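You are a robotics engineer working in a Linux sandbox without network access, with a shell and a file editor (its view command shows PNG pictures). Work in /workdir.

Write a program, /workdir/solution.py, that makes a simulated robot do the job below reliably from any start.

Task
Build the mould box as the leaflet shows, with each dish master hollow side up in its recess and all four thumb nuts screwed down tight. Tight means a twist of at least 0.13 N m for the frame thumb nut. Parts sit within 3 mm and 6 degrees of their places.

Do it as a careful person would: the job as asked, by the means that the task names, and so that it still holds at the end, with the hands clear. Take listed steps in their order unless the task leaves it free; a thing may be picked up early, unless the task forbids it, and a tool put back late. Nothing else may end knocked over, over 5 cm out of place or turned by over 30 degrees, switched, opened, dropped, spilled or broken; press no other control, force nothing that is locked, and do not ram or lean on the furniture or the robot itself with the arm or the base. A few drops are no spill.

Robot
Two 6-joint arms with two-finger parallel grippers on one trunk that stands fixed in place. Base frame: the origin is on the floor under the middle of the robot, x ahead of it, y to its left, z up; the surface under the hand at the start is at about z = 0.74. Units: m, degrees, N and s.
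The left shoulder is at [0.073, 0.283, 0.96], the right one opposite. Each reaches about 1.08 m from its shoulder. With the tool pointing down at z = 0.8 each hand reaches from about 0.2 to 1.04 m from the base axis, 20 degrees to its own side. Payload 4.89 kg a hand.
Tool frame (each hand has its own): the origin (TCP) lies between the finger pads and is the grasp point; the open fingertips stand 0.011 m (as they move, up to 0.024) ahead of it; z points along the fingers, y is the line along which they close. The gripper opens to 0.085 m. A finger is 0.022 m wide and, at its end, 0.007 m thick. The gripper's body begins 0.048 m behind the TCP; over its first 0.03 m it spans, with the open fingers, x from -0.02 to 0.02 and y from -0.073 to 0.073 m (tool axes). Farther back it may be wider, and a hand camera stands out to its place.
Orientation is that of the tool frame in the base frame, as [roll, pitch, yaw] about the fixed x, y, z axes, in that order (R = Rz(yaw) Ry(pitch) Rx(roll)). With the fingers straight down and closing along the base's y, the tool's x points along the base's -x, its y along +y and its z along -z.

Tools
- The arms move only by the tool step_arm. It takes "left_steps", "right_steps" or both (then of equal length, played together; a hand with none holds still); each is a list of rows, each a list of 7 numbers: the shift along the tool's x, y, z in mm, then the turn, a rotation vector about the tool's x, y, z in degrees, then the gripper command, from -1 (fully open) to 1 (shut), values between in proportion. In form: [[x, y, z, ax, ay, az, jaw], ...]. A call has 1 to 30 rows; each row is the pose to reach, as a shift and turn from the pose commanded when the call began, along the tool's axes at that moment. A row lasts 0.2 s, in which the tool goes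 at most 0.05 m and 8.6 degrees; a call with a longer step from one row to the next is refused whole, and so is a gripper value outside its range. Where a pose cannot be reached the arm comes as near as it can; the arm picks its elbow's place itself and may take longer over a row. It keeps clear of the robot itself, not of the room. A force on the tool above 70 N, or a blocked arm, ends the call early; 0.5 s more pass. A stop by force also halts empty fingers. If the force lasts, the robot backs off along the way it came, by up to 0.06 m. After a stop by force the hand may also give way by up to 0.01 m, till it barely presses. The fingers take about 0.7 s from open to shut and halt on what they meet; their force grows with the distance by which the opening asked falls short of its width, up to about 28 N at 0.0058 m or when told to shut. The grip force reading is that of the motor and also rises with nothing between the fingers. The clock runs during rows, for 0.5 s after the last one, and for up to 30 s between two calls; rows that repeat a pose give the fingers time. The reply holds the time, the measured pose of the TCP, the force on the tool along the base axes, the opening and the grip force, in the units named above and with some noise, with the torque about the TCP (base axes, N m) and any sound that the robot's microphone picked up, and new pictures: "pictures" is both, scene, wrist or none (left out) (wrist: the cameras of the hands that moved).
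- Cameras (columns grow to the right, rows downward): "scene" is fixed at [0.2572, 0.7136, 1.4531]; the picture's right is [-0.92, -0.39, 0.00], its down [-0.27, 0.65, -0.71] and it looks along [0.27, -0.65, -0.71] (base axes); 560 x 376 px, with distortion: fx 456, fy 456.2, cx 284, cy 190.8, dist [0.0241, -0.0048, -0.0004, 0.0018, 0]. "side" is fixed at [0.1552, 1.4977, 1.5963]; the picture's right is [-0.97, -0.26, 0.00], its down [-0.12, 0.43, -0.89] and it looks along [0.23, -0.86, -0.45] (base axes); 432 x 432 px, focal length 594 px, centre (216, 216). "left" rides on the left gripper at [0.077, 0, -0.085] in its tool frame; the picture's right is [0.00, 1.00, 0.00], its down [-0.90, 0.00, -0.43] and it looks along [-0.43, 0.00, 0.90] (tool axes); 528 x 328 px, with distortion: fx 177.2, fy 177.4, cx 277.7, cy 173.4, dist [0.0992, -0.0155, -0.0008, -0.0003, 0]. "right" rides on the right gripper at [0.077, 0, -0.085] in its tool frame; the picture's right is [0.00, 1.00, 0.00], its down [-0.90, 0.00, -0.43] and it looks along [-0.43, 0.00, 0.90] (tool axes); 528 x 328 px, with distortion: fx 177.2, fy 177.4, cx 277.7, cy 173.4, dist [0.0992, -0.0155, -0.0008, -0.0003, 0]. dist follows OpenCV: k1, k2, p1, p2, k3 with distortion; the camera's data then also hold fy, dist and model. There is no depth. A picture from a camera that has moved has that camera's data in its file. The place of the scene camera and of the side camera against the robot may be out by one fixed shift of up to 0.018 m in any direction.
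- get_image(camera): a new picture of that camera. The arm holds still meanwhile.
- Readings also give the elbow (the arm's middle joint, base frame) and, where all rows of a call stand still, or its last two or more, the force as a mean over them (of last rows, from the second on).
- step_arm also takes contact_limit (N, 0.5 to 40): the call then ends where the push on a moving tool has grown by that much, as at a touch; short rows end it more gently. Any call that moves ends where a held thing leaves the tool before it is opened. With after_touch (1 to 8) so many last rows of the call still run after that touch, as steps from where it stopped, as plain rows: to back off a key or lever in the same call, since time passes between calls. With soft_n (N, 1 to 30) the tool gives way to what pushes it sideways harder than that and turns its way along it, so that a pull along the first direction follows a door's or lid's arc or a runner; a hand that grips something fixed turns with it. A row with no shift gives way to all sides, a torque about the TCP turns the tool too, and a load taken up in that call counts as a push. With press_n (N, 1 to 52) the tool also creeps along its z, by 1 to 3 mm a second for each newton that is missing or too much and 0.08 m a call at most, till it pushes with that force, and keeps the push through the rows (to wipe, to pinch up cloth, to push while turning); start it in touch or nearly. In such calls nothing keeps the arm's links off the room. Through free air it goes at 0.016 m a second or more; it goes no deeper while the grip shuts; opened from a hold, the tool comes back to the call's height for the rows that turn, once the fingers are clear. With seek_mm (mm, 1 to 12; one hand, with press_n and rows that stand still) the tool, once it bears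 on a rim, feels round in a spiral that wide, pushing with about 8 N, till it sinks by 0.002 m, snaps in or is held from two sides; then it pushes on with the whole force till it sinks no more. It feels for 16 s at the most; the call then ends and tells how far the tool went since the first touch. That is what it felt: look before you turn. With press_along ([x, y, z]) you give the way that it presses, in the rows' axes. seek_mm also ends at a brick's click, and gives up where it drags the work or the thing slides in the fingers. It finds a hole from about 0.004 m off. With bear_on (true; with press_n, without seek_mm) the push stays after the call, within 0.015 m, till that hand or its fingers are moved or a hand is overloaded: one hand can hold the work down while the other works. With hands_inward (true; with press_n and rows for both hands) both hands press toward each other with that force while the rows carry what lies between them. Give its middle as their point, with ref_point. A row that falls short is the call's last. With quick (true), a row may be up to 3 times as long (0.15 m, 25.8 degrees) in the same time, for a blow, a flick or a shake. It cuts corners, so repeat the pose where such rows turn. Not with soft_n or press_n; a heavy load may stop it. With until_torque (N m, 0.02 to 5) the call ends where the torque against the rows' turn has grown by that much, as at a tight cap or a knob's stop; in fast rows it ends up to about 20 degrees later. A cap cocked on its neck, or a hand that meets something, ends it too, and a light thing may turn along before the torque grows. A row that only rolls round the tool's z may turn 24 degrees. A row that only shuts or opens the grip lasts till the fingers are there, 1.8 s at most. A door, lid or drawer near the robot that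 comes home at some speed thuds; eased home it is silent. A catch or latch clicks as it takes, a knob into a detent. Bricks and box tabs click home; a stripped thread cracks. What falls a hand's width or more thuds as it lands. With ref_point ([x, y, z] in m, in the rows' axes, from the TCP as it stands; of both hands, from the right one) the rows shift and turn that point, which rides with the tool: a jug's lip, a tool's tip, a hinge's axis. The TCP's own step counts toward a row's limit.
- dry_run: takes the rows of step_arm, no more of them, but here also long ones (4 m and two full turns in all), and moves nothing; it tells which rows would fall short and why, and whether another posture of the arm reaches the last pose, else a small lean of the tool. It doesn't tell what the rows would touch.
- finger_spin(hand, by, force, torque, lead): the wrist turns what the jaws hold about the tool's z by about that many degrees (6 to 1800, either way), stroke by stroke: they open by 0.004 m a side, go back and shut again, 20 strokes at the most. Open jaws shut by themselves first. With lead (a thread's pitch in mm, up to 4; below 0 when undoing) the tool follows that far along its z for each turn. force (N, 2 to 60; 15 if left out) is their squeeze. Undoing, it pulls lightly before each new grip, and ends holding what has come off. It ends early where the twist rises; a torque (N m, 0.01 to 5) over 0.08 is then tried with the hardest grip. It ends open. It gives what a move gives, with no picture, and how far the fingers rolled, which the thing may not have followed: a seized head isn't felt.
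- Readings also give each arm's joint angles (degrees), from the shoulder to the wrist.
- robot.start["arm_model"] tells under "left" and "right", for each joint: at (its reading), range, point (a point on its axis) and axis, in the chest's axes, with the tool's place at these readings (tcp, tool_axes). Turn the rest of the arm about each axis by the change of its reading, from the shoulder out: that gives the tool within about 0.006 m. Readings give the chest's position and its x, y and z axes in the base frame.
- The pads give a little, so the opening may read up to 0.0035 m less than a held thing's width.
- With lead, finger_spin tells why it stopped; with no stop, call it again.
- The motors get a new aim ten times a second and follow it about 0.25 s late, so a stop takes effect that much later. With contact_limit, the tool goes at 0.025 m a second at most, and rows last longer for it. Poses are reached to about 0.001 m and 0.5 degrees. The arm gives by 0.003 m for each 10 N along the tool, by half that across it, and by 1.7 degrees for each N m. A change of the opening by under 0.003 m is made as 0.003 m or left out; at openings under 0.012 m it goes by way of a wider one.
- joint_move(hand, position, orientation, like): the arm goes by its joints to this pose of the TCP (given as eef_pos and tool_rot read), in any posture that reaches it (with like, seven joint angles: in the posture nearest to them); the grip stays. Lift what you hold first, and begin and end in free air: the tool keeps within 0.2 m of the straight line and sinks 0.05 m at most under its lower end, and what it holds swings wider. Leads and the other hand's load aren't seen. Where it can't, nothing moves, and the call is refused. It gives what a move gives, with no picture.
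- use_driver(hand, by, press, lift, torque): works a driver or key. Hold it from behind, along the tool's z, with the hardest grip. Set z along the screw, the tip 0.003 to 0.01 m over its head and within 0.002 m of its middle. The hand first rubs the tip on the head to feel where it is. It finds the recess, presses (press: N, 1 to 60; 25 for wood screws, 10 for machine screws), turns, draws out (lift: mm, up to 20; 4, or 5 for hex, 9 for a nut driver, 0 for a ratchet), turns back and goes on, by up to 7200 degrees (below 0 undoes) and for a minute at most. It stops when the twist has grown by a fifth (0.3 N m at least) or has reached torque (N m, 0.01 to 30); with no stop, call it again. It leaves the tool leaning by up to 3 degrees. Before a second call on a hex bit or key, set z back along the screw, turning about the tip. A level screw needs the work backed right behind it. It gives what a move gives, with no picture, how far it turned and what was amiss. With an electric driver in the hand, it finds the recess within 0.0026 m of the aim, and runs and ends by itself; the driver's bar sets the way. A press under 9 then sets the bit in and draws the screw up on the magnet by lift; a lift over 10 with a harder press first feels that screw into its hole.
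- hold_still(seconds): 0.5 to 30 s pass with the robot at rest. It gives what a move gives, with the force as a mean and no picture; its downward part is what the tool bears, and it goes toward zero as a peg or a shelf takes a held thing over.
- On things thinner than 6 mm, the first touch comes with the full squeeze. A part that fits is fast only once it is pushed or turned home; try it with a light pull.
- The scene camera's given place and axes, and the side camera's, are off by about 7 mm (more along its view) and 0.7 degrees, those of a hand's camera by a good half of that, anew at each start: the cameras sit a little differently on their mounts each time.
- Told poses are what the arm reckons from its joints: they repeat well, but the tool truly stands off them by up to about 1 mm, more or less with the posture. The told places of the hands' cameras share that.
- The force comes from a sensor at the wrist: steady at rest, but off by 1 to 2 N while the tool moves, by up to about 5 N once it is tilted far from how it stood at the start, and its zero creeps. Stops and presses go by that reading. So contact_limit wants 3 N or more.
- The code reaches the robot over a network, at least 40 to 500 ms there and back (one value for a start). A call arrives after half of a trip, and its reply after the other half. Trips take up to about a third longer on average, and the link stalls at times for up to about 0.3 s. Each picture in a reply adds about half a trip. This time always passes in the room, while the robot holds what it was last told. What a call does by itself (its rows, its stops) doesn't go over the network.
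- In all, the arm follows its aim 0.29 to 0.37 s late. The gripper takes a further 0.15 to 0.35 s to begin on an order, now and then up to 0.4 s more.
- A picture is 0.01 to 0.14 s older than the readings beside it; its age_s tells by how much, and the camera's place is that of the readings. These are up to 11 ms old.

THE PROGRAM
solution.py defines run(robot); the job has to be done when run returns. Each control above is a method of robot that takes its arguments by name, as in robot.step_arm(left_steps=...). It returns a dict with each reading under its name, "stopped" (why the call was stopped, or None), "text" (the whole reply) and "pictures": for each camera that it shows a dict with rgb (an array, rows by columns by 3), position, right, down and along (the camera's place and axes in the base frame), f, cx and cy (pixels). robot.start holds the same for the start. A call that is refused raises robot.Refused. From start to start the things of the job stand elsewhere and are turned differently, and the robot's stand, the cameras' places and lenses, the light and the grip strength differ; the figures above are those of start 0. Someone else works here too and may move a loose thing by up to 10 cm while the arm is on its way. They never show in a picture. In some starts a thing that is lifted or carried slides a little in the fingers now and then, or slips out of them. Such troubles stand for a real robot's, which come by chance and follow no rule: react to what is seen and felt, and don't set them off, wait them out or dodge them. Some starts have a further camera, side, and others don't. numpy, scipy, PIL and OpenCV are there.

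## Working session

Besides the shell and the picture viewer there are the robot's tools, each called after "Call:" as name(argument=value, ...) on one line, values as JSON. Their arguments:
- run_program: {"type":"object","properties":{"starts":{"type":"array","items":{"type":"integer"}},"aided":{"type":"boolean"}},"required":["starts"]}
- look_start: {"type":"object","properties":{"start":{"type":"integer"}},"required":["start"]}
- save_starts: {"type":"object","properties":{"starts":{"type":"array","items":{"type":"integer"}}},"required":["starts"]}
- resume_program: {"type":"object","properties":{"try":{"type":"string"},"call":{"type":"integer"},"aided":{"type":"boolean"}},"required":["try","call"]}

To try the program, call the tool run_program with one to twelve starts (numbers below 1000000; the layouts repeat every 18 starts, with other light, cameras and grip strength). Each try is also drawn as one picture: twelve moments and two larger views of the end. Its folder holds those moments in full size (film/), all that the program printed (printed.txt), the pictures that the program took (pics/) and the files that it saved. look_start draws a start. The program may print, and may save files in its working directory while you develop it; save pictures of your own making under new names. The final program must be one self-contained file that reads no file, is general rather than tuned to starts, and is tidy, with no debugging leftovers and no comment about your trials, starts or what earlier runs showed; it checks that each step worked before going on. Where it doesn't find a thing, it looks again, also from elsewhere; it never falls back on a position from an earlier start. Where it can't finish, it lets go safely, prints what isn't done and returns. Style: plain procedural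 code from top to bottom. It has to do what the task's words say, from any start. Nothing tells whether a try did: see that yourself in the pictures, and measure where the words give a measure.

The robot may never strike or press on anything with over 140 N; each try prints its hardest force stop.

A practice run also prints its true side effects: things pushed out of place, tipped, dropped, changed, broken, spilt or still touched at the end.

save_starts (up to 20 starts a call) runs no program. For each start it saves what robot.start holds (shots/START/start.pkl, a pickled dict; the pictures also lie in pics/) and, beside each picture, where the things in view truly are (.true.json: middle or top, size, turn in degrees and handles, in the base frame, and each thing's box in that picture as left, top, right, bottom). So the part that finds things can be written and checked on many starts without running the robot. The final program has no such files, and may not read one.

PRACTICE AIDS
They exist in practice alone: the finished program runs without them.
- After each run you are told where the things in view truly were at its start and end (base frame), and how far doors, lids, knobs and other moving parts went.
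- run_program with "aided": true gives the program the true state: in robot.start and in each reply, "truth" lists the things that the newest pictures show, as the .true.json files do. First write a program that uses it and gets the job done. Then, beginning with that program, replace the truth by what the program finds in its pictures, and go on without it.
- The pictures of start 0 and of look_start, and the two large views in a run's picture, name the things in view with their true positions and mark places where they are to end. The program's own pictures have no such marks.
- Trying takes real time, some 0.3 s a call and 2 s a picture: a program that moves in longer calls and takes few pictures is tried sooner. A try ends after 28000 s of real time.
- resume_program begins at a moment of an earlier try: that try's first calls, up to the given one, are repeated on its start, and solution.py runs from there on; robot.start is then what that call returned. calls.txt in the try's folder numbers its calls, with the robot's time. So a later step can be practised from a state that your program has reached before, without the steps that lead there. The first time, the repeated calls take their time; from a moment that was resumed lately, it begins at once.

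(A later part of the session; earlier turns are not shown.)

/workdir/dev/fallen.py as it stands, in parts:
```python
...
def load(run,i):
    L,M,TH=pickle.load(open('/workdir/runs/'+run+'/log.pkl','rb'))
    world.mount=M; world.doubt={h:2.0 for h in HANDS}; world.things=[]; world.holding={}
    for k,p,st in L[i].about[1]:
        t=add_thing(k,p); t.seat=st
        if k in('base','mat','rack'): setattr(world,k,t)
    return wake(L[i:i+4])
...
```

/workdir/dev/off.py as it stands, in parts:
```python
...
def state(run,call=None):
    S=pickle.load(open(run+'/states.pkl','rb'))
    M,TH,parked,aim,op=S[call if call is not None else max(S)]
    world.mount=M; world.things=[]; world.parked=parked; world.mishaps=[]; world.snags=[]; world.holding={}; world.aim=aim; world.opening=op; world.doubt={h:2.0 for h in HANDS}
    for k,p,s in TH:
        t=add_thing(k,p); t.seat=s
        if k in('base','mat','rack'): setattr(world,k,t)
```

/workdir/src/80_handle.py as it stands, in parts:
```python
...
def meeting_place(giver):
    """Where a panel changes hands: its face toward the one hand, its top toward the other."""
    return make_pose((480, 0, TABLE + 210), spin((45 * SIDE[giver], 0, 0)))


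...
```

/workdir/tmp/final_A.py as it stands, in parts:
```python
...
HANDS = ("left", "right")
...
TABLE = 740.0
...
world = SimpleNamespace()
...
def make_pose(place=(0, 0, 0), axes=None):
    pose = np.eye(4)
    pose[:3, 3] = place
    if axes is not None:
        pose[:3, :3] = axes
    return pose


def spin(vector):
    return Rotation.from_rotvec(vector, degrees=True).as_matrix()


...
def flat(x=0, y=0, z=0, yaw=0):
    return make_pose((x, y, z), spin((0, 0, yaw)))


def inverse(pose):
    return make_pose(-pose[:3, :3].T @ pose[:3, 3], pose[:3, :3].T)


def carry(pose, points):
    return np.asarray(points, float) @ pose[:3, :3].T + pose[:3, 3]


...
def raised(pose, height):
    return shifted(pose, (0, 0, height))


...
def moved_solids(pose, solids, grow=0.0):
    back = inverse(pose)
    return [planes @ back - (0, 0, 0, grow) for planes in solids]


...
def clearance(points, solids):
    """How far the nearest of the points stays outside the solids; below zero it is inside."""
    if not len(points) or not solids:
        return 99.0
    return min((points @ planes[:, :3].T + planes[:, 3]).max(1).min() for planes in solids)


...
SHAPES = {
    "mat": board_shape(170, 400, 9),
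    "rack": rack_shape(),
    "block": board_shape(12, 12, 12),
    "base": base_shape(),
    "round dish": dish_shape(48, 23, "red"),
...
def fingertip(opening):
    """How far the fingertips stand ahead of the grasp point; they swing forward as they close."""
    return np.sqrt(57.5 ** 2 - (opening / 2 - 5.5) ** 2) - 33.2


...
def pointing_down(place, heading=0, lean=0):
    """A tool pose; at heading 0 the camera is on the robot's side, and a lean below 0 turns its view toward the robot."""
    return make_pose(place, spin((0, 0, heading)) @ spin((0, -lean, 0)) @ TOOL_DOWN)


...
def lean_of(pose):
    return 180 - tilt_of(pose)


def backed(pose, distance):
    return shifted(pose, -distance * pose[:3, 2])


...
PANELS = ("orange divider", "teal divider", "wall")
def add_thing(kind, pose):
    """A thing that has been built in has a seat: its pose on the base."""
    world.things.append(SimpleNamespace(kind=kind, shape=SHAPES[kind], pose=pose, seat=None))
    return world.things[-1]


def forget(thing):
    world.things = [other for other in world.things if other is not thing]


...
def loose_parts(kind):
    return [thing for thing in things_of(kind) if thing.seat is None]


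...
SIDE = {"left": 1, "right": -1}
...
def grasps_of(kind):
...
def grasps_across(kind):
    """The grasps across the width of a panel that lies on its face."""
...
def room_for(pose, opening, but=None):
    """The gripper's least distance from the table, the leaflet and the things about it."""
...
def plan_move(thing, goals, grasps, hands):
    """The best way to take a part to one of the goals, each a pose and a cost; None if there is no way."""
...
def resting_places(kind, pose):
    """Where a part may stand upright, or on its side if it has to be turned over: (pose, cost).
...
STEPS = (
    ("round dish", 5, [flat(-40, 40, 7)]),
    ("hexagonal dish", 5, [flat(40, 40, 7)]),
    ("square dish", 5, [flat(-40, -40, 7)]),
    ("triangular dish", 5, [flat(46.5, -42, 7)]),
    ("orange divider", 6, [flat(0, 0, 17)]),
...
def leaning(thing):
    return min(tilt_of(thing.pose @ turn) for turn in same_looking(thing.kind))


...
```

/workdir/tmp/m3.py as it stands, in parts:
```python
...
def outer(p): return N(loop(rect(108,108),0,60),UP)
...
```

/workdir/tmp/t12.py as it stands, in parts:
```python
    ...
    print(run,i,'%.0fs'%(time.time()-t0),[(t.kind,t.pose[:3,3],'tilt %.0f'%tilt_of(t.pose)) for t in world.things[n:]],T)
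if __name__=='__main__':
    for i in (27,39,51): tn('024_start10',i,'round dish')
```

```bash
cd /workdir; cat dev/ends.py; cat dev/ends2.py; cat src/65_survey.py
```

```text
import sys,glob,json,numpy as np,cv2
from PIL import Image
ims=[]
for run in sys.argv[1:]:
    im=np.array(Image.open(run+'/film.png').convert('RGB'))
    f=sorted(glob.glob(run+'/film/*.png'))[-1]; a=np.array(Image.open(f).convert('RGB'))
    p=sorted(glob.glob(run+'/pics/*.png'),key=lambda s:int(s.split('/')[-1].split('_')[0]))[-1]; b=np.array(Image.open(p).convert('RGB'))
    b=cv2.resize(b,(420,261)); cv2.putText(b,run.split('start')[1],(5,22),0,0.8,(255,0,0),2); ims.append(b)
ims+=[0*ims[0]]*(-len(ims)%3)
Image.fromarray(np.vstack([np.hstack(ims[k:k+3]) for k in range(0,len(ims),3)])).save('tmp/a.png'); print(a.shape)
import sys,glob,numpy as np,cv2
from PIL import Image
ims=[]
for run in sys.argv[1:]:
    f=sorted(glob.glob(run+'/film/*.png'))[-1]; a=np.array(Image.open(f).convert('RGB'))
    h=cv2.cvtColor(a,cv2.COLOR_RGB2HSV); m=(h[...,0]>80)&(h[...,0]<98)&(h[...,1]>120)&(h[...,2]>60); m[:110]=0
    n,_,st,c=cv2.connectedComponentsWithStats(cv2.dilate(np.uint8(m),np.ones((5,5)))); x,y=c[1+st[1:,4].argmax()].astype(int) if n>1 else (320,220)
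    b=np.pad(a,((70,70),(90,90),(0,0)))[y:y+140,x:x+180]; b=cv2.resize(b,(420,327),interpolation=cv2.INTER_CUBIC); cv2.putText(b,run.split('start')[1],(5,22),0,0.8,(255,0,0),2); ims.append(b)
ims+=[0*ims[0]]*(-len(ims)%3)
Image.fromarray(np.vstack([np.hstack(ims[k:k+3]) for k in range(0,len(ims),3)])).save('tmp/a.png')


# ---------------------------------------------------------------- looking round

SIDE = {"left": 1, "right": -1}


def park(hand):
    if hand not in world.parked:
        travel(hand, pointing_down((400, 430 * SIDE[hand], TABLE + 320)))
        world.parked.add(hand)


def other_than(hand):
    return HANDS[1 - HANDS.index(hand)]


def use(hand):
    """Takes the other hand out of the way."""
    park(other_than(hand))
    world.parked.discard(hand)


def view_from(hand, pose):
    use(hand)
    travel(hand, pose)
    return look(hand)


def aimed_at(hand, target, distance, heading=0, lean=0):
    """The tool pose from which the hand's camera looks at the target."""
    pose = pointing_down((0, 0, 0), heading, lean)
    camera = pose @ world.mount[hand]
    return shifted(pose, target - camera[:3, 3] - distance * camera[:3, 2])


def views_round_base(hand, base):
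    stations = ((0, -15, 270, 30), (-75, -15, 250, 25), (75, -15, 250, 25), (0, 10, 240, -10), (0, -25, 190, 20))
    return [view_from(hand, aimed_at(hand, base[:3, 3] + spin((0, 0, heading)) @ (ahead, 0, 0), distance, heading, lean))
            for heading, lean, distance, ahead in stations]


def sweep(hand):
    """Close views over this hand's half of the mat."""
    places = carry(world.mat.pose, [(x, SIDE[hand] * y, 165) for x, y in ((-90, 60), (-90, 220), (-90, 380), (110, 360), (110, 190))])
    return [view_from(hand, pointing_down(np.maximum(place, (NEAREST, -900, 0)), 0, -12)) for place in places]


def look_about(place):
    """Looks from four sides at what lies about a place, and books the missing parts that are there."""
    hand, middle = "left" if place[1] > 0 else "right", world.mat.pose[:2, 3]
    x, y = np.maximum(np.minimum(place[:2], middle + (70, 400)), (NEAREST + 40, max(middle[1] - 400, -440)))
    world.opening[hand] = OPEN
    views = [view_from(hand, pointing_down((x + ahead, y - heading / 2, TABLE + 200), heading, lean))
             for heading, ahead, lean in ((-60, -10, -10), (0, -40, -5), (0, 90, -25), (60, -10, -10))]
    note("about", place)
    for kind in filter(missing, PANELS + ("frame",)):
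        pose, mark = find_fallen(views, kind)
        note("found", kind, pose, mark)
        if mark > 0.66:
            add_thing(kind, min((pose @ turn for turn in same_looking(kind)), key=tilt_of))
    notice(views)


def search(kind):
    """Looks over the whole mat for a missing part, and then once more from other places. Tells whether it is found."""
    stations = ((-90, -270), (90, -270), (90, -90), (-90, -90), (-90, 130), (90, 130), (90, 350), (-90, 350), (0, -440))
    for shift, (x, y) in product((0, 90), stations):
        look_about(carry(world.mat.pose, (x, y + shift, 0)))
        if loose_parts(kind):
            return True
    return False


def find_board(views, kind, z, slack=LEVEL):
    pose, backing = find_flat(views, SHAPES[kind], z, slack)
    if backing < 0.25:
        raise Trouble(f"the {kind} is not found")
    return pose


def survey(stations):
    """Looks over the table from these stations, calibrates both cameras on the base, and books all that is there."""
    world.things, world.mount, world.doubt = [], dict(world.told_mount), dict.fromkeys(HANDS, 8.0)
    views = [view_from(hand, pointing_down((x, y * SIDE[hand], TABLE + 250), 0, -5)) for hand in HANDS[::-1] for x, y in stations]
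    base, found = find_board(views, "base", BASE_TOP, (10, 10, 3, 1, 1, 3)), []
    world.mat = add_thing("mat", find_board(views, "mat", MAT))
    for hand in HANDS:
        round_base = views_round_base(hand, base)
        found.append(calibrate(round_base, base))
        views += round_base + sweep(hand)
    note("survey", difference(*found))
    if np.linalg.norm(difference(*found)) > 5:
        raise Trouble("the two cameras disagree about the base")
    world.base = add_thing("base", nudged(found[0], difference(found[1], found[0]) / 2))
    world.mat.pose = find_board(views, "mat", MAT)
    world.rack = add_thing("rack", fit(views, SHAPES["rack"], world.mat.pose @ flat(0, -286, 15), LEVEL)[0])
    frame = add_thing("frame", find_board(views[:4], "frame", MAT + 20))
    for x, y in CORNERS:
        add_thing("block", frame.pose @ flat(STUD * x, STUD * y, -4))
    find_panels(views)
    notice(views)


def take_stock():
    """Surveys the table, and where that fails does so again from elsewhere."""
    for stations in (((360, 220), (600, 220)), ((420, 120), (660, 320)), ((380, 340), (620, 60))):
        try:
            return survey(stations)
        except MISHAPS as trouble:
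            print(f"Looking again: {trouble}.")
    raise Trouble("the kit is not found")
```

```bash
cd /workdir; python3 dev/ends.py runs/032_start{54,55,56,57,58,59,60,61,62,63,64,65}; cp tmp/a.png tmp/a1.png; python3 dev/ends2.py runs/032_start{54,55,56,57,58,59,60,61,62,63,64,65}; cp tmp/a.png tmp/a2.png; for s in 54 55 56 57 58 59 60 61 62 63 64; do echo "$s: $(grep spun runs/032_start$s/notes.txt | awk '{printf "%s ", $4}')"; done
```

```text
(400, 640, 3)
54: 2283.00 1958.00 1950.00 1969.00 33.00 308.00 0.00 169.00 
55: 1878.00 1878.00 1878.00 1878.00 0.00 0.00 0.00 0.00 
56: 1880.00 1886.00 1880.00 1903.00 0.00 1.00 1.00 1.00 
57: 2004.00 2551.00 1951.00 1951.00 20.00 301.00 1.00 34.00 
58: 1878.00 1904.00 1950.00 1877.00 1.00 19.00 0.00 0.00 
59: 1950.00 1905.00 1966.00 1905.00 1.00 0.00 16.00 0.00 
60: 1928.00 1951.00 1970.00 1966.00 9.00 1.00 20.00 20.00 
61: 1991.00 2100.00 1958.00 1958.00 34.00 0.00 8.00 16.00 
62: 2127.00 1878.00 1950.00 1950.00 54.00 0.00 0.00 8.00 
63: 1877.00 1877.00 1877.00 1877.00 0.00 0.00 0.00 0.00 
64: 1877.00 1877.00 1899.00 1877.00 0.00 0.00 0.00 0.00 
```

View /workdir/tmp/a1.png

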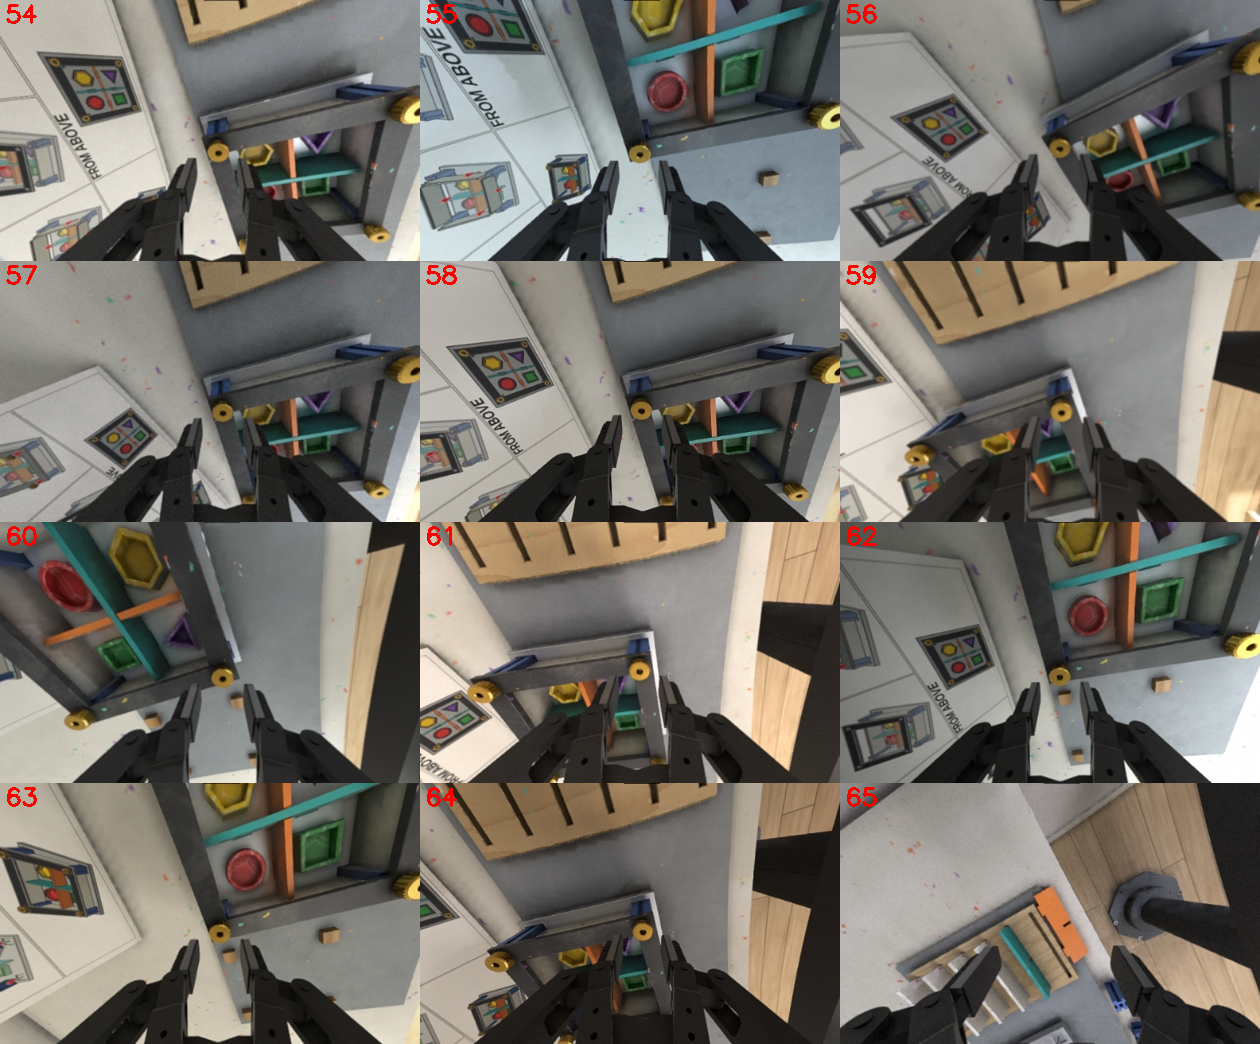

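View /workdir/tmp/a2.png

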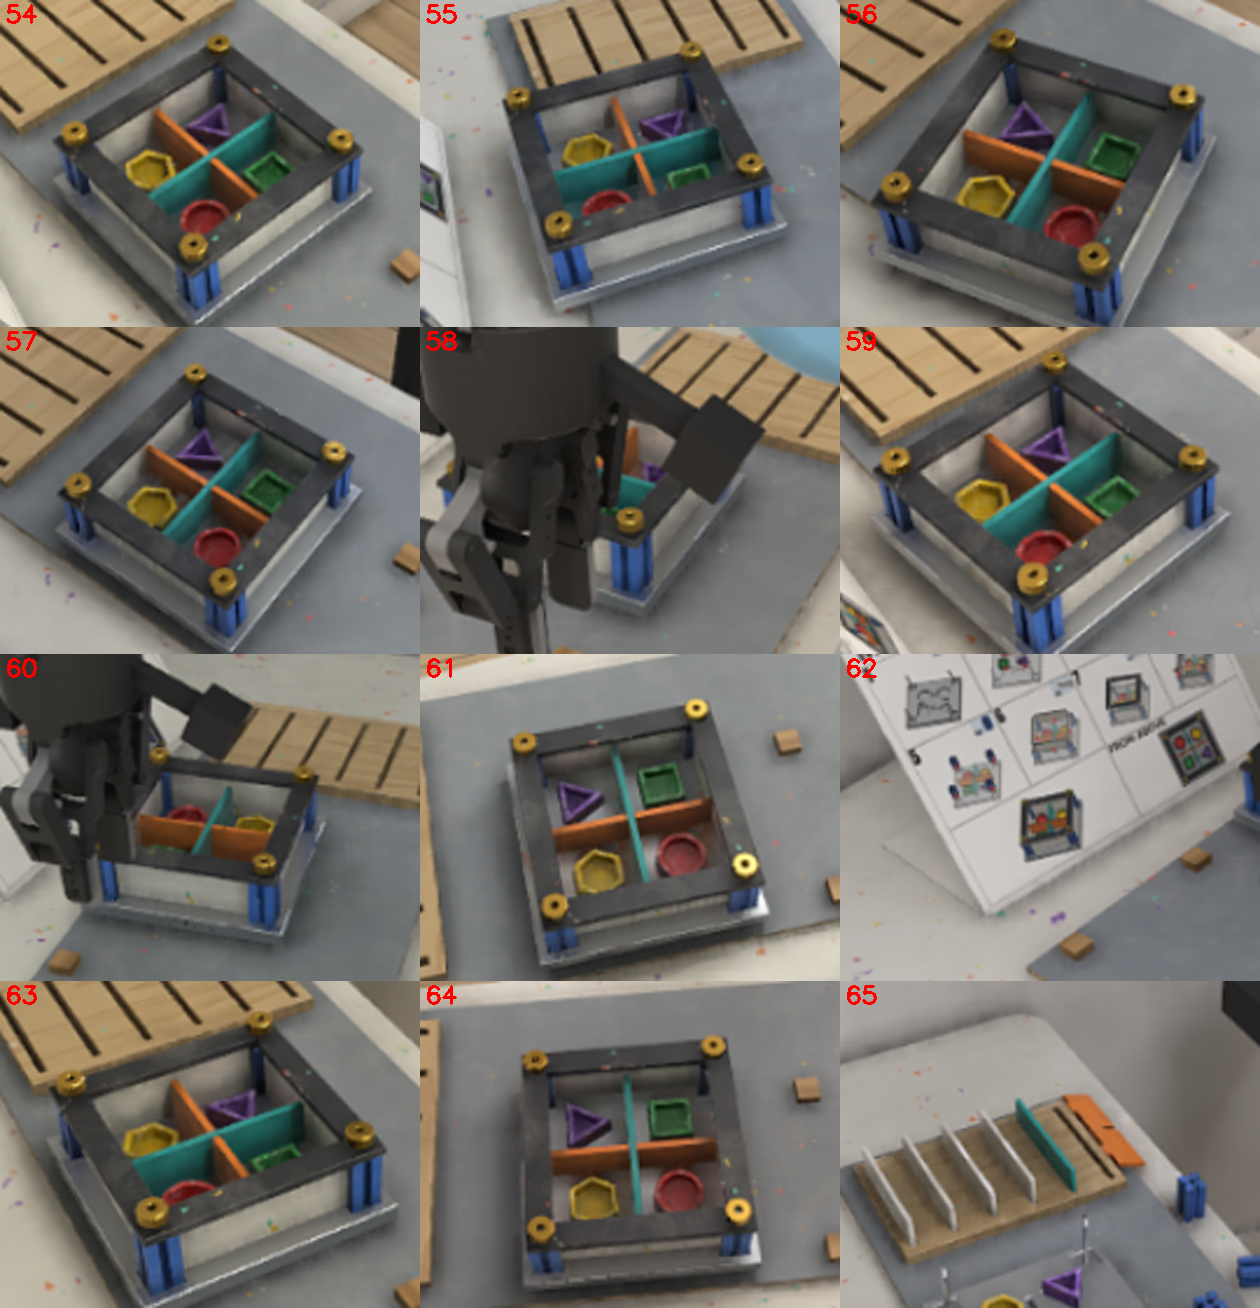

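```bash
cd /workdir; cp -r src tmp/src_0520; cat tmp/n11.py; cat tmp/q2.py; cat dev/forcedrop.py; cat dev/drops.py; cat src/10_geometry.py
```

```text
import sys
src=sys.argv[1]
exec(open('dev/off.py').read().replace('/workdir/src/','/workdir/'+src+'/'))
def in_reach(*a): return True
def use(h): pass
out={}
for run in sys.argv[2:]:
    S=pickle.load(open('runs/'+run+'/states.pkl','rb'))
    kinds={int(l.split()[1][1:]):' '.join(l.split()[3:]) for l in open('runs/'+run+'/notes.txt') if ' STEP ' in l}
    for call in sorted(S):
        state('runs/'+run,call); kind=kinds[call]
        seats=free_seats(kind,[s for k,e,ss in STEPS if k==kind for s in ss])
        t=min(loose_parts(kind),key=awkwardness)
        if t.pose[2,3]>830: continue
        grasps=[g for g in grasps_of(kind) if g.straight or kind!='nut']
        p=leaning(t)<30 and plan_move(t,[(world.base.pose@s,0) for s in seats],grasps,HANDS); tag='seat'
        if not p: p=plan_move(t,resting_places(kind,t.pose),grasps_of(kind),HANDS); tag='relay'
        out[run,call,kind]=(tag,round(p.cost),round(lean_of(t.pose@p.grasp.pose)),round(lean_of(p.goal@p.grasp.pose))) if p else None
pickle.dump(out,open('tmp/plans_%s.pkl'%src.replace('/','_'),'wb'))
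exec(open('dev/off.py').read())
def in_reach(*a): return True
def use(h): pass
runs=sorted(glob.glob('runs/028_*')+glob.glob('runs/026_*')+glob.glob('runs/024_*'))
for run in runs[int(sys.argv[1])::2]:
    S=pickle.load(open(run+'/states.pkl','rb')); out=[]
    for l in open(run+'/notes.txt'):
        if ' STEP ' not in l: continue
        call=int(l.split()[1][1:]); kind=l.split('STEP ')[1].strip()
        if kind not in SMALL_PARTS or call not in S: continue
        state(run,call)
        if not loose_parts(kind): continue
        t=min(loose_parts(kind),key=awkwardness); x=carry(inverse(world.mat.pose),t.pose[:3,3])[0]
        if x>-115 or t.pose[2,3]>800: continue
        seats=free_seats(kind,[s for s in STEPS if s[0]==kind][0][2])
        g=[g for g in grasps_of(kind) if g.straight or kind!='nut']
        p=leaning(t)<30 and plan_move(t,[(world.base.pose@s,0) for s in seats],g,HANDS) or plan_move(t,resting_places(kind,t.pose),grasps_of(kind),HANDS)
        if not p: out.append((kind[:4],'noplan')); continue
        t0=time.time(); w=way_inward(t,p.grasp)
        out.append('%s %d %s %.1fs'%(kind[:4],x,w[-1].round().astype(int) if len(w) else 'NONE',time.time()-t0))
    print(run[5:],out,flush=True)

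DROPS = {"round dish": 1, "square dish": 1, "triangular dish": 1, "teal divider": 1, "post": 3, "frame": 1, "nut": 3}
_hover = hover_over
def hover_over(plan, seat, entry):
    if DROPS.get(plan.kind, 0) > 0 and not getattr(world, "dropped", None) == (plan.kind, len(loose_parts(plan.kind))):
        if not hasattr(world, "rng"): world.rng = np.random.default_rng(int(abs(world.base.pose[0, 3])) + SEED)
        DROPS[plan.kind] -= 1; hand = plan.hand; world.dropped = (plan.kind, len(loose_parts(plan.kind)))
        goal = raised(plan.goal @ inverse(plan.held), entry + 25)
        rows = rows_along(world.aim[hand], overhead(world.aim[hand], goal, [carry(plan.held, plan.shape.corners)]), 35, 8.2)
        i = int(world.rng.integers(2, min(len(rows), 17) + 1))
        move(hand, *rows[:i], pace=36)
        del world.holding[hand]
        move(hand, opening=plan.grasp.width + 5)
        world.lost_at = tool(hand)[:3, 3]
        say("DROP", plan.kind, i, len(rows), world.lost_at)
        raise Trouble("dropped on purpose")
    return _hover(plan, seat, entry)
SEED = 0

def build():
    rng = np.random.default_rng(int(abs(world.base.pose[0, 3]) * 10))
    todo = [(k, e, s) for k, e, seats in STEPS for s in seats if k in PANELS + ("frame",)]
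    for kind, entry, seat in todo:
        try:
            snapshot(); say("STEP", kind)
            thing = min(loose_parts(kind), key=lambda thing: thing.pose[0, 3])
            plan = pick_up(thing, [(world.base.pose @ seat, 0)])
            hand = plan.hand
            goal = raised(plan.goal @ inverse(plan.held), entry + 25)
            rows = rows_along(world.aim[hand], overhead(world.aim[hand], goal, [carry(plan.held, plan.shape.corners)]), 35, 8.2)
            i = int(rng.integers(2, 13))
            move(hand, *rows[:i], pace=36)
            del world.holding[hand]
            move(hand, opening=plan.grasp.width + 6)
            place = carry(tool(hand), plan.held[:3, 3])
            say("DROP", kind, i, len(rows), place, "views from", len(LOG))
            n = len(LOG); snapshot()
            look_about(hand, place)
            LOG[n].drop = (kind, place, CALLS[0], [(t.kind, t.pose, t.seat) for t in world.things])
        except (Trouble, ValueError, AttributeError) as t:
            say("TROUBLE", t); world.holding.clear()
# ---------------------------------------------------------------- poses (4 x 4 matrices, millimetres, degrees)

def unit(v):
    v = np.asarray(v, float)
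    return v / np.maximum(np.linalg.norm(v, axis=-1, keepdims=True), 1e-12)


def make_pose(place=(0, 0, 0), axes=None):
    pose = np.eye(4)
    pose[:3, 3] = place
    if axes is not None:
        pose[:3, :3] = axes
    return pose


def spin(vector):
    return Rotation.from_rotvec(vector, degrees=True).as_matrix()


def spin_of(axes):
    return Rotation.from_matrix(axes[:3, :3]).as_rotvec(degrees=True)


def flat(x=0, y=0, z=0, yaw=0):
    return make_pose((x, y, z), spin((0, 0, yaw)))


def inverse(pose):
    return make_pose(-pose[:3, :3].T @ pose[:3, 3], pose[:3, :3].T)


def carry(pose, points):
    return np.asarray(points, float) @ pose[:3, :3].T + pose[:3, 3]


def nudged(pose, change):
    """Shifts a pose and turns it about its own origin, both along the room's axes."""
    return make_pose(pose[:3, 3] + change[:3], spin(change[3:]) @ pose[:3, :3])


def shifted(pose, shift):
    return make_pose(pose[:3, 3] + shift, pose[:3, :3])


def raised(pose, height):
    return shifted(pose, (0, 0, height))


def difference(pose, other):
    """The change that takes other to pose."""
    return np.r_[pose[:3, 3] - other[:3, 3], spin_of(pose[:3, :3] @ other[:3, :3].T)]


def yaw_of(pose):
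    return np.degrees(np.arctan2(pose[1, 0] - pose[0, 1], pose[0, 0] + pose[1, 1]))


def tilt_of(pose):
    return np.degrees(np.arccos(np.clip(pose[2, 2], -1, 1)))


# ---------------------------------------------------------------- shapes
# An edge row holds a point, the edge's direction, the normals of its two faces, and 1 where it is only an outline.

def polygon(sides, inradius, x=0, y=0):
    angle = 2 * np.pi * (np.arange(sides) + 0.5) / sides
    return np.c_[np.cos(angle), np.sin(angle)] * inradius / np.cos(np.pi / sides) + (x, y)


def oblong(half_x, half_y, x=0, y=0):
    return np.array([[1, 1], [-1, 1], [-1, -1], [1, -1]]) * (half_x, half_y) + (x, y)


def at_height(outline, z):
    return np.c_[outline, np.full(len(outline), float(z))]


def edge(start, end, normal, other_normal, pitch, outline_only=0):
    count = max(1, int(round(np.linalg.norm(end - start) / pitch)))
    points = start + (end - start) * ((np.arange(count) + 0.5) / count)[:, None]
    return np.c_[points, np.tile(np.r_[unit(end - start), normal, other_normal, outline_only], (count, 1))]


def side_normals(outline):
    along = unit(np.roll(outline, -1, 0) - outline)
    return np.c_[along[:, 1], -along[:, 0], np.zeros(len(outline))]


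def ring(outline, z, normals, other_normals, pitch):
    corners = at_height(outline, z)
    normals, other_normals = np.broadcast_to(normals, corners.shape), np.broadcast_to(other_normals, corners.shape)
    return np.vstack([edge(a, b, n, m, pitch) for a, b, n, m in zip(corners, np.roll(corners, -1, 0), normals, other_normals)])


def prism_edges(outline, low, high, pitch):
    out, smooth = side_normals(outline), int(len(outline) >= 24)
    uprights = [edge(a, b, n, m, pitch, smooth)
                for a, b, n, m in zip(at_height(outline, low), at_height(outline, high), out, np.roll(out, 1, 0))]
    return np.vstack([ring(outline, high, UP, out, pitch), ring(outline, low, -UP, out, pitch)] + uprights)


def pit_edges(outline, top, depth, pitch):
    inward = -side_normals(outline)
    return np.vstack([ring(outline, top, UP, UP, pitch), ring(outline, top - depth, inward, inward, pitch)])


def moved_edges(pose, edges):
    turned = [edges[:, k:k + 3] @ pose[:3, :3].T for k in (3, 6, 9)]
    return np.column_stack([carry(pose, edges[:, :3])] + turned + [edges[:, 12]])


def solid(corners):
    """A convex body, as its bounding planes."""
    planes = ConvexHull(corners).equations
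    return planes[np.unique(planes.round(4), axis=0, return_index=True)[1]]


def prism_corners(outline, low, high):
    return np.vstack([at_height(outline, low), at_height(outline, high)])


def prism_solid(outline, low, high):
    return solid(prism_corners(outline, low, high))


def moved_solids(pose, solids, grow=0.0):
    back = inverse(pose)
    return [planes @ back - (0, 0, 0, grow) for planes in solids]


def hidden(points, eye, solids):
    """Which of the points lie behind one of the solids, as seen from the eye."""
    covered, sight = np.zeros(len(points), bool), eye - points
    for planes in solids:
        gap, rate = points @ planes[:, :3].T + planes[:, 3], sight @ planes[:, :3].T
        meet = -gap / np.where(abs(rate) < 1e-9, 1e-9, rate)
        enter = np.where(rate < -1e-9, meet, 0).max(1).clip(0)
        leave = np.where(rate >= -1e-9, meet, 1).min(1).clip(None, 1)
        covered |= enter < leave
    return covered


def clearance(points, solids):
    """How far the nearest of the points stays outside the solids; below zero it is inside."""
    if not len(points) or not solids:
        return 99.0
    return min((points @ planes[:, :3].T + planes[:, 3]).max(1).min() for planes in solids)
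```

```bash
cd /workdir; cat > tmp/r1.py <<'E'
import sys
src=sys.argv[1] if len(sys.argv)>1 else 'src'
exec(open('dev/off.py').read().replace('/workdir/src/','/workdir/'+src+'/'))
def in_reach(*a): return True
def use(h): pass
RUN='runs/032_start65'
def drop_to(kind,pose):
    """lower till touching"""
    shape=SHAPES[kind]; solids=[p for t in world.things for p in moved_solids(t.pose,t.shape.solids)]
    for dz in np.arange(80,-80,-0.5):
        p=raised(pose,dz); pts=carry(p,shape.edges[:,:3])
        if clearance(pts,solids)<0.3 or pts[:,2].min()<TABLE+.3: return p
def cascade(t):
    kind=t.kind; seats=[s for k,e,ss in STEPS if k==kind for s in ss]
    if p:=leaning(t)<30 and plan_move(t,[(world.base.pose@s,0) for s in seats],grasps_of(kind),HANDS): return 'seat',p
    if p:=plan_move(t,resting_places(kind,t.pose),grasps_of(kind),HANDS): return 'relay',p
    for hand in sorted(HANDS,key=lambda hand:-SIDE[hand]*t.pose[1,3]):
        if p:=plan_move(t,[(meeting_place(hand),0)],grasps_across(kind),[hand]): return 'across',p
    return 'NONE',None
def case(name,kind,frame,x,y,yaw,roll,pitch=0,gone=()):
    state(RUN,180)
    for t in list(world.things):
        if t.kind in PANELS and any(abs(carry(inverse(world.rack.pose),t.pose[:3,3])[0]-g)<10 for g in gone): forget(t)
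    base=getattr(world,frame).pose
    pose=drop_to(kind,base@flat(x,y,0,yaw)@make_pose(axes=spin((0,pitch,0))@spin((roll,0,0))))
    t=add_thing(kind,pose); t0=time.time(); tag,p=cascade(t)
    print('%-34s %-14s z %.0f low %.0f ->'%(name,kind,pose[2,3],carry(pose,t.shape.corners)[:,2].min()),tag,p and '%s cost %.0f lean %.0f open %.0f'%(p.hand,p.cost,lean_of(t.pose@p.grasp.pose),p.opening),'%.1fs'%(time.time()-t0),flush=True)
    return t
if __name__=='__main__':
    state(RUN,180); print([(t.kind,carry(inverse(world.rack.pose),t.pose[:3,3]).round()) for t in world.things])
    for kind in PANELS:
        for s in (1,-1):
            case('flat between neighbours',kind,'rack',3*s*(kind!='wall'),0,90,s*(90 if kind!='wall' else 55))
            case('flat in a double gap',kind,'rack',-26,0,90,90*s,gone=[-26])
            case('flat in double gap, at one side',kind,'rack',-45,0,90,90*s,gone=[-26])
            case('leaning 35 on neighbour',kind,'rack',26-18 if s>0 else -78+18,0,90,35*s,gone=[-26])
            case('across tops',kind,'rack',0,0,20,90*s)
            case('rack front edge',kind,'rack',-168,0,90,70*s if s>0 else -110,gone=[-130])
            case('mat edge',kind,'mat',-185,200,90,78*s if s>0 else -102)
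            case('rack side, along',kind,'rack',0,108,0,-65 if s>0 else 115)
            case('rack side, end up',kind,'rack',-50,160,90,90*s,6)
            case('base edge',kind,'base',-124,0,90,55 if s>0 else -125)
E
python3 tmp/r1.py
```

```text
[('mat', array([ -1., 287., -15.])), ('base', array([ 51., 287.,   7.])), ('rack', array([0., 0., 0.])), ('frame', array([ 59., 557.,   2.])), ('block', array([144., 643.,  -2.])), ('block', array([-26., 642.,  -2.])), ('block', array([-26., 472.,  -2.])), ('block', array([144., 473.,  -2.])), ('orange divider', array([-130.,    0.,    9.])), ('teal divider', array([-78.,   2.,   9.])), ('wall', array([-27.,   0.,  11.])), ('wall', array([25.,  1., 11.])), ('wall', array([81., -0., 11.])), ('wall', array([130.,   1.,  11.])), ('post', array([-108.,  352.,   12.])), ('post', array([-168.,   54.,   12.])), ('post', array([-197.,  161.,    3.])), ('post', array([-212.,  298.,  -10.])), ('nut', array([ 11., 428., -10.])), ('nut', array([ -3., 685.,  -9.])), ('nut', array([-77., 653.,  -9.])), ('nut', array([ 71., 724., -18.])), ('round dish', array([ 90., 327.,  13.])), ('hexagonal dish', array([ 91., 248.,  14.])), ('square dish', array([ 10., 327.,  14.])), ('triangular dish', array([  9., 240.,  14.]))]
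flat between neighbours            orange divider z 804 low 800 -> across right cost 100 lean 0 open 56 0.6s
flat in a double gap               orange divider z 768 low 764 -> across right cost 102 lean 0 open 56 0.7s
flat in double gap, at one side    orange divider z 767 low 764 -> NONE None 0.8s
leaning 35 on neighbour            orange divider z 785 low 764 -> NONE None 1.1s
across tops                        orange divider z 804 low 800 -> NONE None 0.4s
rack front edge                    orange divider z 760 low 749 -> across right cost 120 lean 20 open 56 0.5s
mat edge                           orange divider z 748 low 740 -> across left cost 118 lean 12 open 56 0.5s
rack side, along                   orange divider z 777 low 764 -> NONE None 0.7s
rack side, end up                  orange divider z 776 low 764 -> across right cost 82 lean 6 open 56 0.5s
base edge                          orange divider z 781 low 766 -> across left cost 109 lean 35 open 56 1.0s
flat between neighbours            orange divider z 804 low 801 -> across right cost 98 lean 0 open 56 0.6s
flat in a double gap               orange divider z 768 low 764 -> across right cost 102 lean 0 open 56 0.7s
flat in double gap, at one side    orange divider z 767 low 764 -> NONE None 0.8s
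leaning 35 on neighbour            orange divider z 785 low 764 -> NONE None 1.3s
across tops                        orange divider z 804 low 800 -> across right cost 95 lean 0 open 62 0.6s
rack front edge                    orange divider z 760 low 749 -> across right cost 121 lean 20 open 62 0.6s
mat edge                           orange divider z 748 low 740 -> NONE None 0.7s
rack side, along                   orange divider z 777 low 764 -> NONE None 0.4s
rack side, end up                  orange divider z 842 low 831 -> across right cost 82 lean 6 open 56 0.5s
base edge                          orange divider z 781 low 766 -> across right cost 156 lean 35 open 51 0.6s
flat between neighbours            teal divider   z 804 low 800 -> across right cost 98 lean 0 open 62 0.7s
flat in a double gap               teal divider   z 768 low 764 -> across right cost 100 lean 0 open 62 0.9s
flat in double gap, at one side    teal divider   z 767 low 764 -> NONE None 0.9s
leaning 35 on neighbour            teal divider   z 785 low 764 -> NONE None 1.1s
across tops                        teal divider   z 804 low 800 -> NONE None 0.4s
rack front edge                    teal divider   z 811 low 801 -> across right cost 94 lean 20 open 62 0.4s
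mat edge                           teal divider   z 748 low 740 -> across left cost 120 lean 12 open 56 0.7s
rack side, along                   teal divider   z 777 low 764 -> NONE None 0.8s
rack side, end up                  teal divider   z 776 low 764 -> across right cost 80 lean 6 open 62 0.5s
base edge                          teal divider   z 782 low 767 -> across left cost 112 lean 35 open 56 1.1s
flat between neighbours            teal divider   z 804 low 801 -> across right cost 95 lean 0 open 62 0.7s
flat in a double gap               teal divider   z 768 low 764 -> across right cost 100 lean 0 open 62 0.9s
flat in double gap, at one side    teal divider   z 767 low 764 -> NONE None 1.0s
leaning 35 on neighbour            teal divider   z 785 low 764 -> NONE None 1.6s
across tops                        teal divider   z 804 low 800 -> across right cost 89 lean 0 open 56 0.7s
rack front edge                    teal divider   z 760 low 749 -> across right cost 118 lean 20 open 62 0.7s
mat edge                           teal divider   z 748 low 740 -> NONE None 0.9s
rack side, along                   teal divider   z 777 low 764 -> NONE None 0.4s
rack side, end up                  teal divider   z 776 low 764 -> across right cost 80 lean 6 open 62 0.5s
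base edge                          teal divider   z 781 low 766 -> across right cost 151 lean 35 open 51 0.6s
flat between neighbours            wall           z 789 low 772 -> NONE None 2.5s
flat in a double gap               wall           z 768 low 764 -> across right cost 102 lean 0 open 66 1.2s
flat in double gap, at one side    wall           z 767 low 764 -> NONE None 1.4s
leaning 35 on neighbour            wall           z 787 low 764 -> NONE None 1.1s
across tops                        wall           z 804 low 800 -> across right cost 95 lean 0 open 66 0.7s
rack front edge                    wall           z 760 low 748 -> across right cost 114 lean 20 open 66 0.9s
mat edge                           wall           z 748 low 740 -> NONE None 1.1s
rack side, along                   wall           z 778 low 765 -> NONE None 0.8s
rack side, end up                  wall           z 775 low 764 -> across right cost 82 lean 6 open 66 0.5s
base edge                          wall           z 782 low 765 -> across left cost 131 lean 35 open 57 1.3s
flat between neighbours            wall           z 813 low 796 -> relay right cost 96 lean 55 open 17 0.5s
flat in a double gap               wall           z 768 low 764 -> across right cost 102 lean 0 open 66 1.2s
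flat in double gap, at one side    wall           z 767 low 764 -> NONE None 1.4s
leaning 35 on neighbour            wall           z 786 low 764 -> NONE None 1.9s
across tops                        wall           z 804 low 800 -> across right cost 95 lean 0 open 66 0.7s
rack front edge                    wall           z 760 low 748 -> across right cost 114 lean 20 open 66 0.8s
mat edge                           wall           z 748 low 740 -> NONE None 1.1s
rack side, along                   wall           z 778 low 765 -> NONE None 0.8s
rack side, end up                  wall           z 775 low 764 -> across right cost 82 lean 6 open 66 0.5s
base edge                          wall           z 782 low 765 -> across left cost 131 lean 35 open 57 0.7s
```

```bash
cd /workdir; cat > tmp/r2.py <<'E'
exec(open('tmp/r1.py').read().split("if __name__")[0])
def rooms(t,label):
    print(label)
    g0=grasps_across(t.kind); edges=t.shape.edges
    for roll in (0,5,10,15):
        row=[]
        for reach in (4,2.5,1.5,0.5,0,-1):
            best=-99
            for x in np.outer((1,-1),{"wall":(0,25,50),"orange divider":(22,50),"teal divider":(0,35,62)}[t.kind]).flat:
                h=edges[abs(edges[:,0]-x)<11,2]; w,spot=np.ptp(h),(x,0,(h.min()+h.max())/2)
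                for face,s in product((90,-90),(1,-1)):
                    # pivot about the low edge: tips keep their depth there
                    pose=t.pose@make_pose(spot,spin((face+s*roll,0,0)))@backed(pointing_down((0,0,0)),fingertip(w)-reach)
                    if lean_of(pose)<60: best=max(best,min(room_for(pose,w+7,t),room_for(pose,w,t)))
            row.append(best)
        print('  roll',roll,np.array(row))
S=pickle.load(open(RUN+'/states.pkl','rb')); state(RUN,210); t=loose_parts('orange divider')[0]
print(carry(inverse(world.rack.pose),t.shape.corners@t.pose[:3,:3].T+t.pose[:3,3]).round(0)[[0,2,10,14]], carry(t.pose,t.shape.corners)[:,2].min())
rooms(t,'65')
for tilt,x in ((10.4,-194.5),(13,-184),(17,-175),(21,-170)):
    t=case('mat edge %g'%tilt,'wall','mat',x,200,90,90-tilt); rooms(t,'')
E
python3 tmp/r2.py
```

```text
[[-152. -102.   -7.]
 [-146.  -82.   -5.]
 [-190.   58.  -20.]
 [-190.  -25.  -20.]] 743.4372638170014
65
  roll 0 [-3.1 -1.7 -1.  -1.  -1.  -0.4]
  roll 5 [-2.2 -1.  -0.5  0.3  0.8  1.8]
  roll 10 [-4.5 -3.3 -2.4 -1.5 -1.1 -0.2]
  roll 15 [-5.2 -4.5 -4.5 -3.8 -3.4 -2.6]
mat edge 10.4                      wall           z 747 low 740 -> NONE None 1.1s

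  roll 0 [-2.3 -0.8  0.2  1.2  1.7  2.6]
  roll 5 [-1.9 -0.6 -0.1  0.8  1.3  2.3]
  roll 10 [-4.2 -3.3 -2.3 -1.3 -0.8  0.2]
  roll 15 [-3.1 -4.  -4.  -4.1 -3.6 -2.6]
mat edge 13                        wall           z 749 low 740 -> NONE None 1.2s

  roll 0 [-2.2 -0.7  0.3  1.2  1.7  2.7]
  roll 5 [0.  1.5 2.5 3.5 4.  5. ]
  roll 10 [-2.2 -0.7  0.3  1.3  1.8  2.8]
  roll 15 [-4.4 -3.1 -2.1 -1.1 -0.6  0.4]
mat edge 17                        wall           z 750 low 740 -> NONE None 1.1s

  roll 0 [-2.8 -1.3 -0.4  0.6  1.   2. ]
  roll 5 [-0.1  1.3  2.3  3.3  3.8  4.8]
  roll 10 [1.1 2.6 3.6 4.6 5.  6. ]
  roll 15 [-1.1  0.4  1.4  2.4  2.9  3.9]
mat edge 21                        wall           z 752 low 740 -> NONE None 1.2s

  roll 0 [-3.3 -1.9 -1.  -0.1  0.4  1.3]
  roll 5 [-0.7  0.7  1.7  2.6  3.1  4.1]
  roll 10 [1.9 3.4 4.4 5.4 5.9 6.8]
  roll 15 [2.1 3.6 4.6 5.6 6.1 7.1]
```

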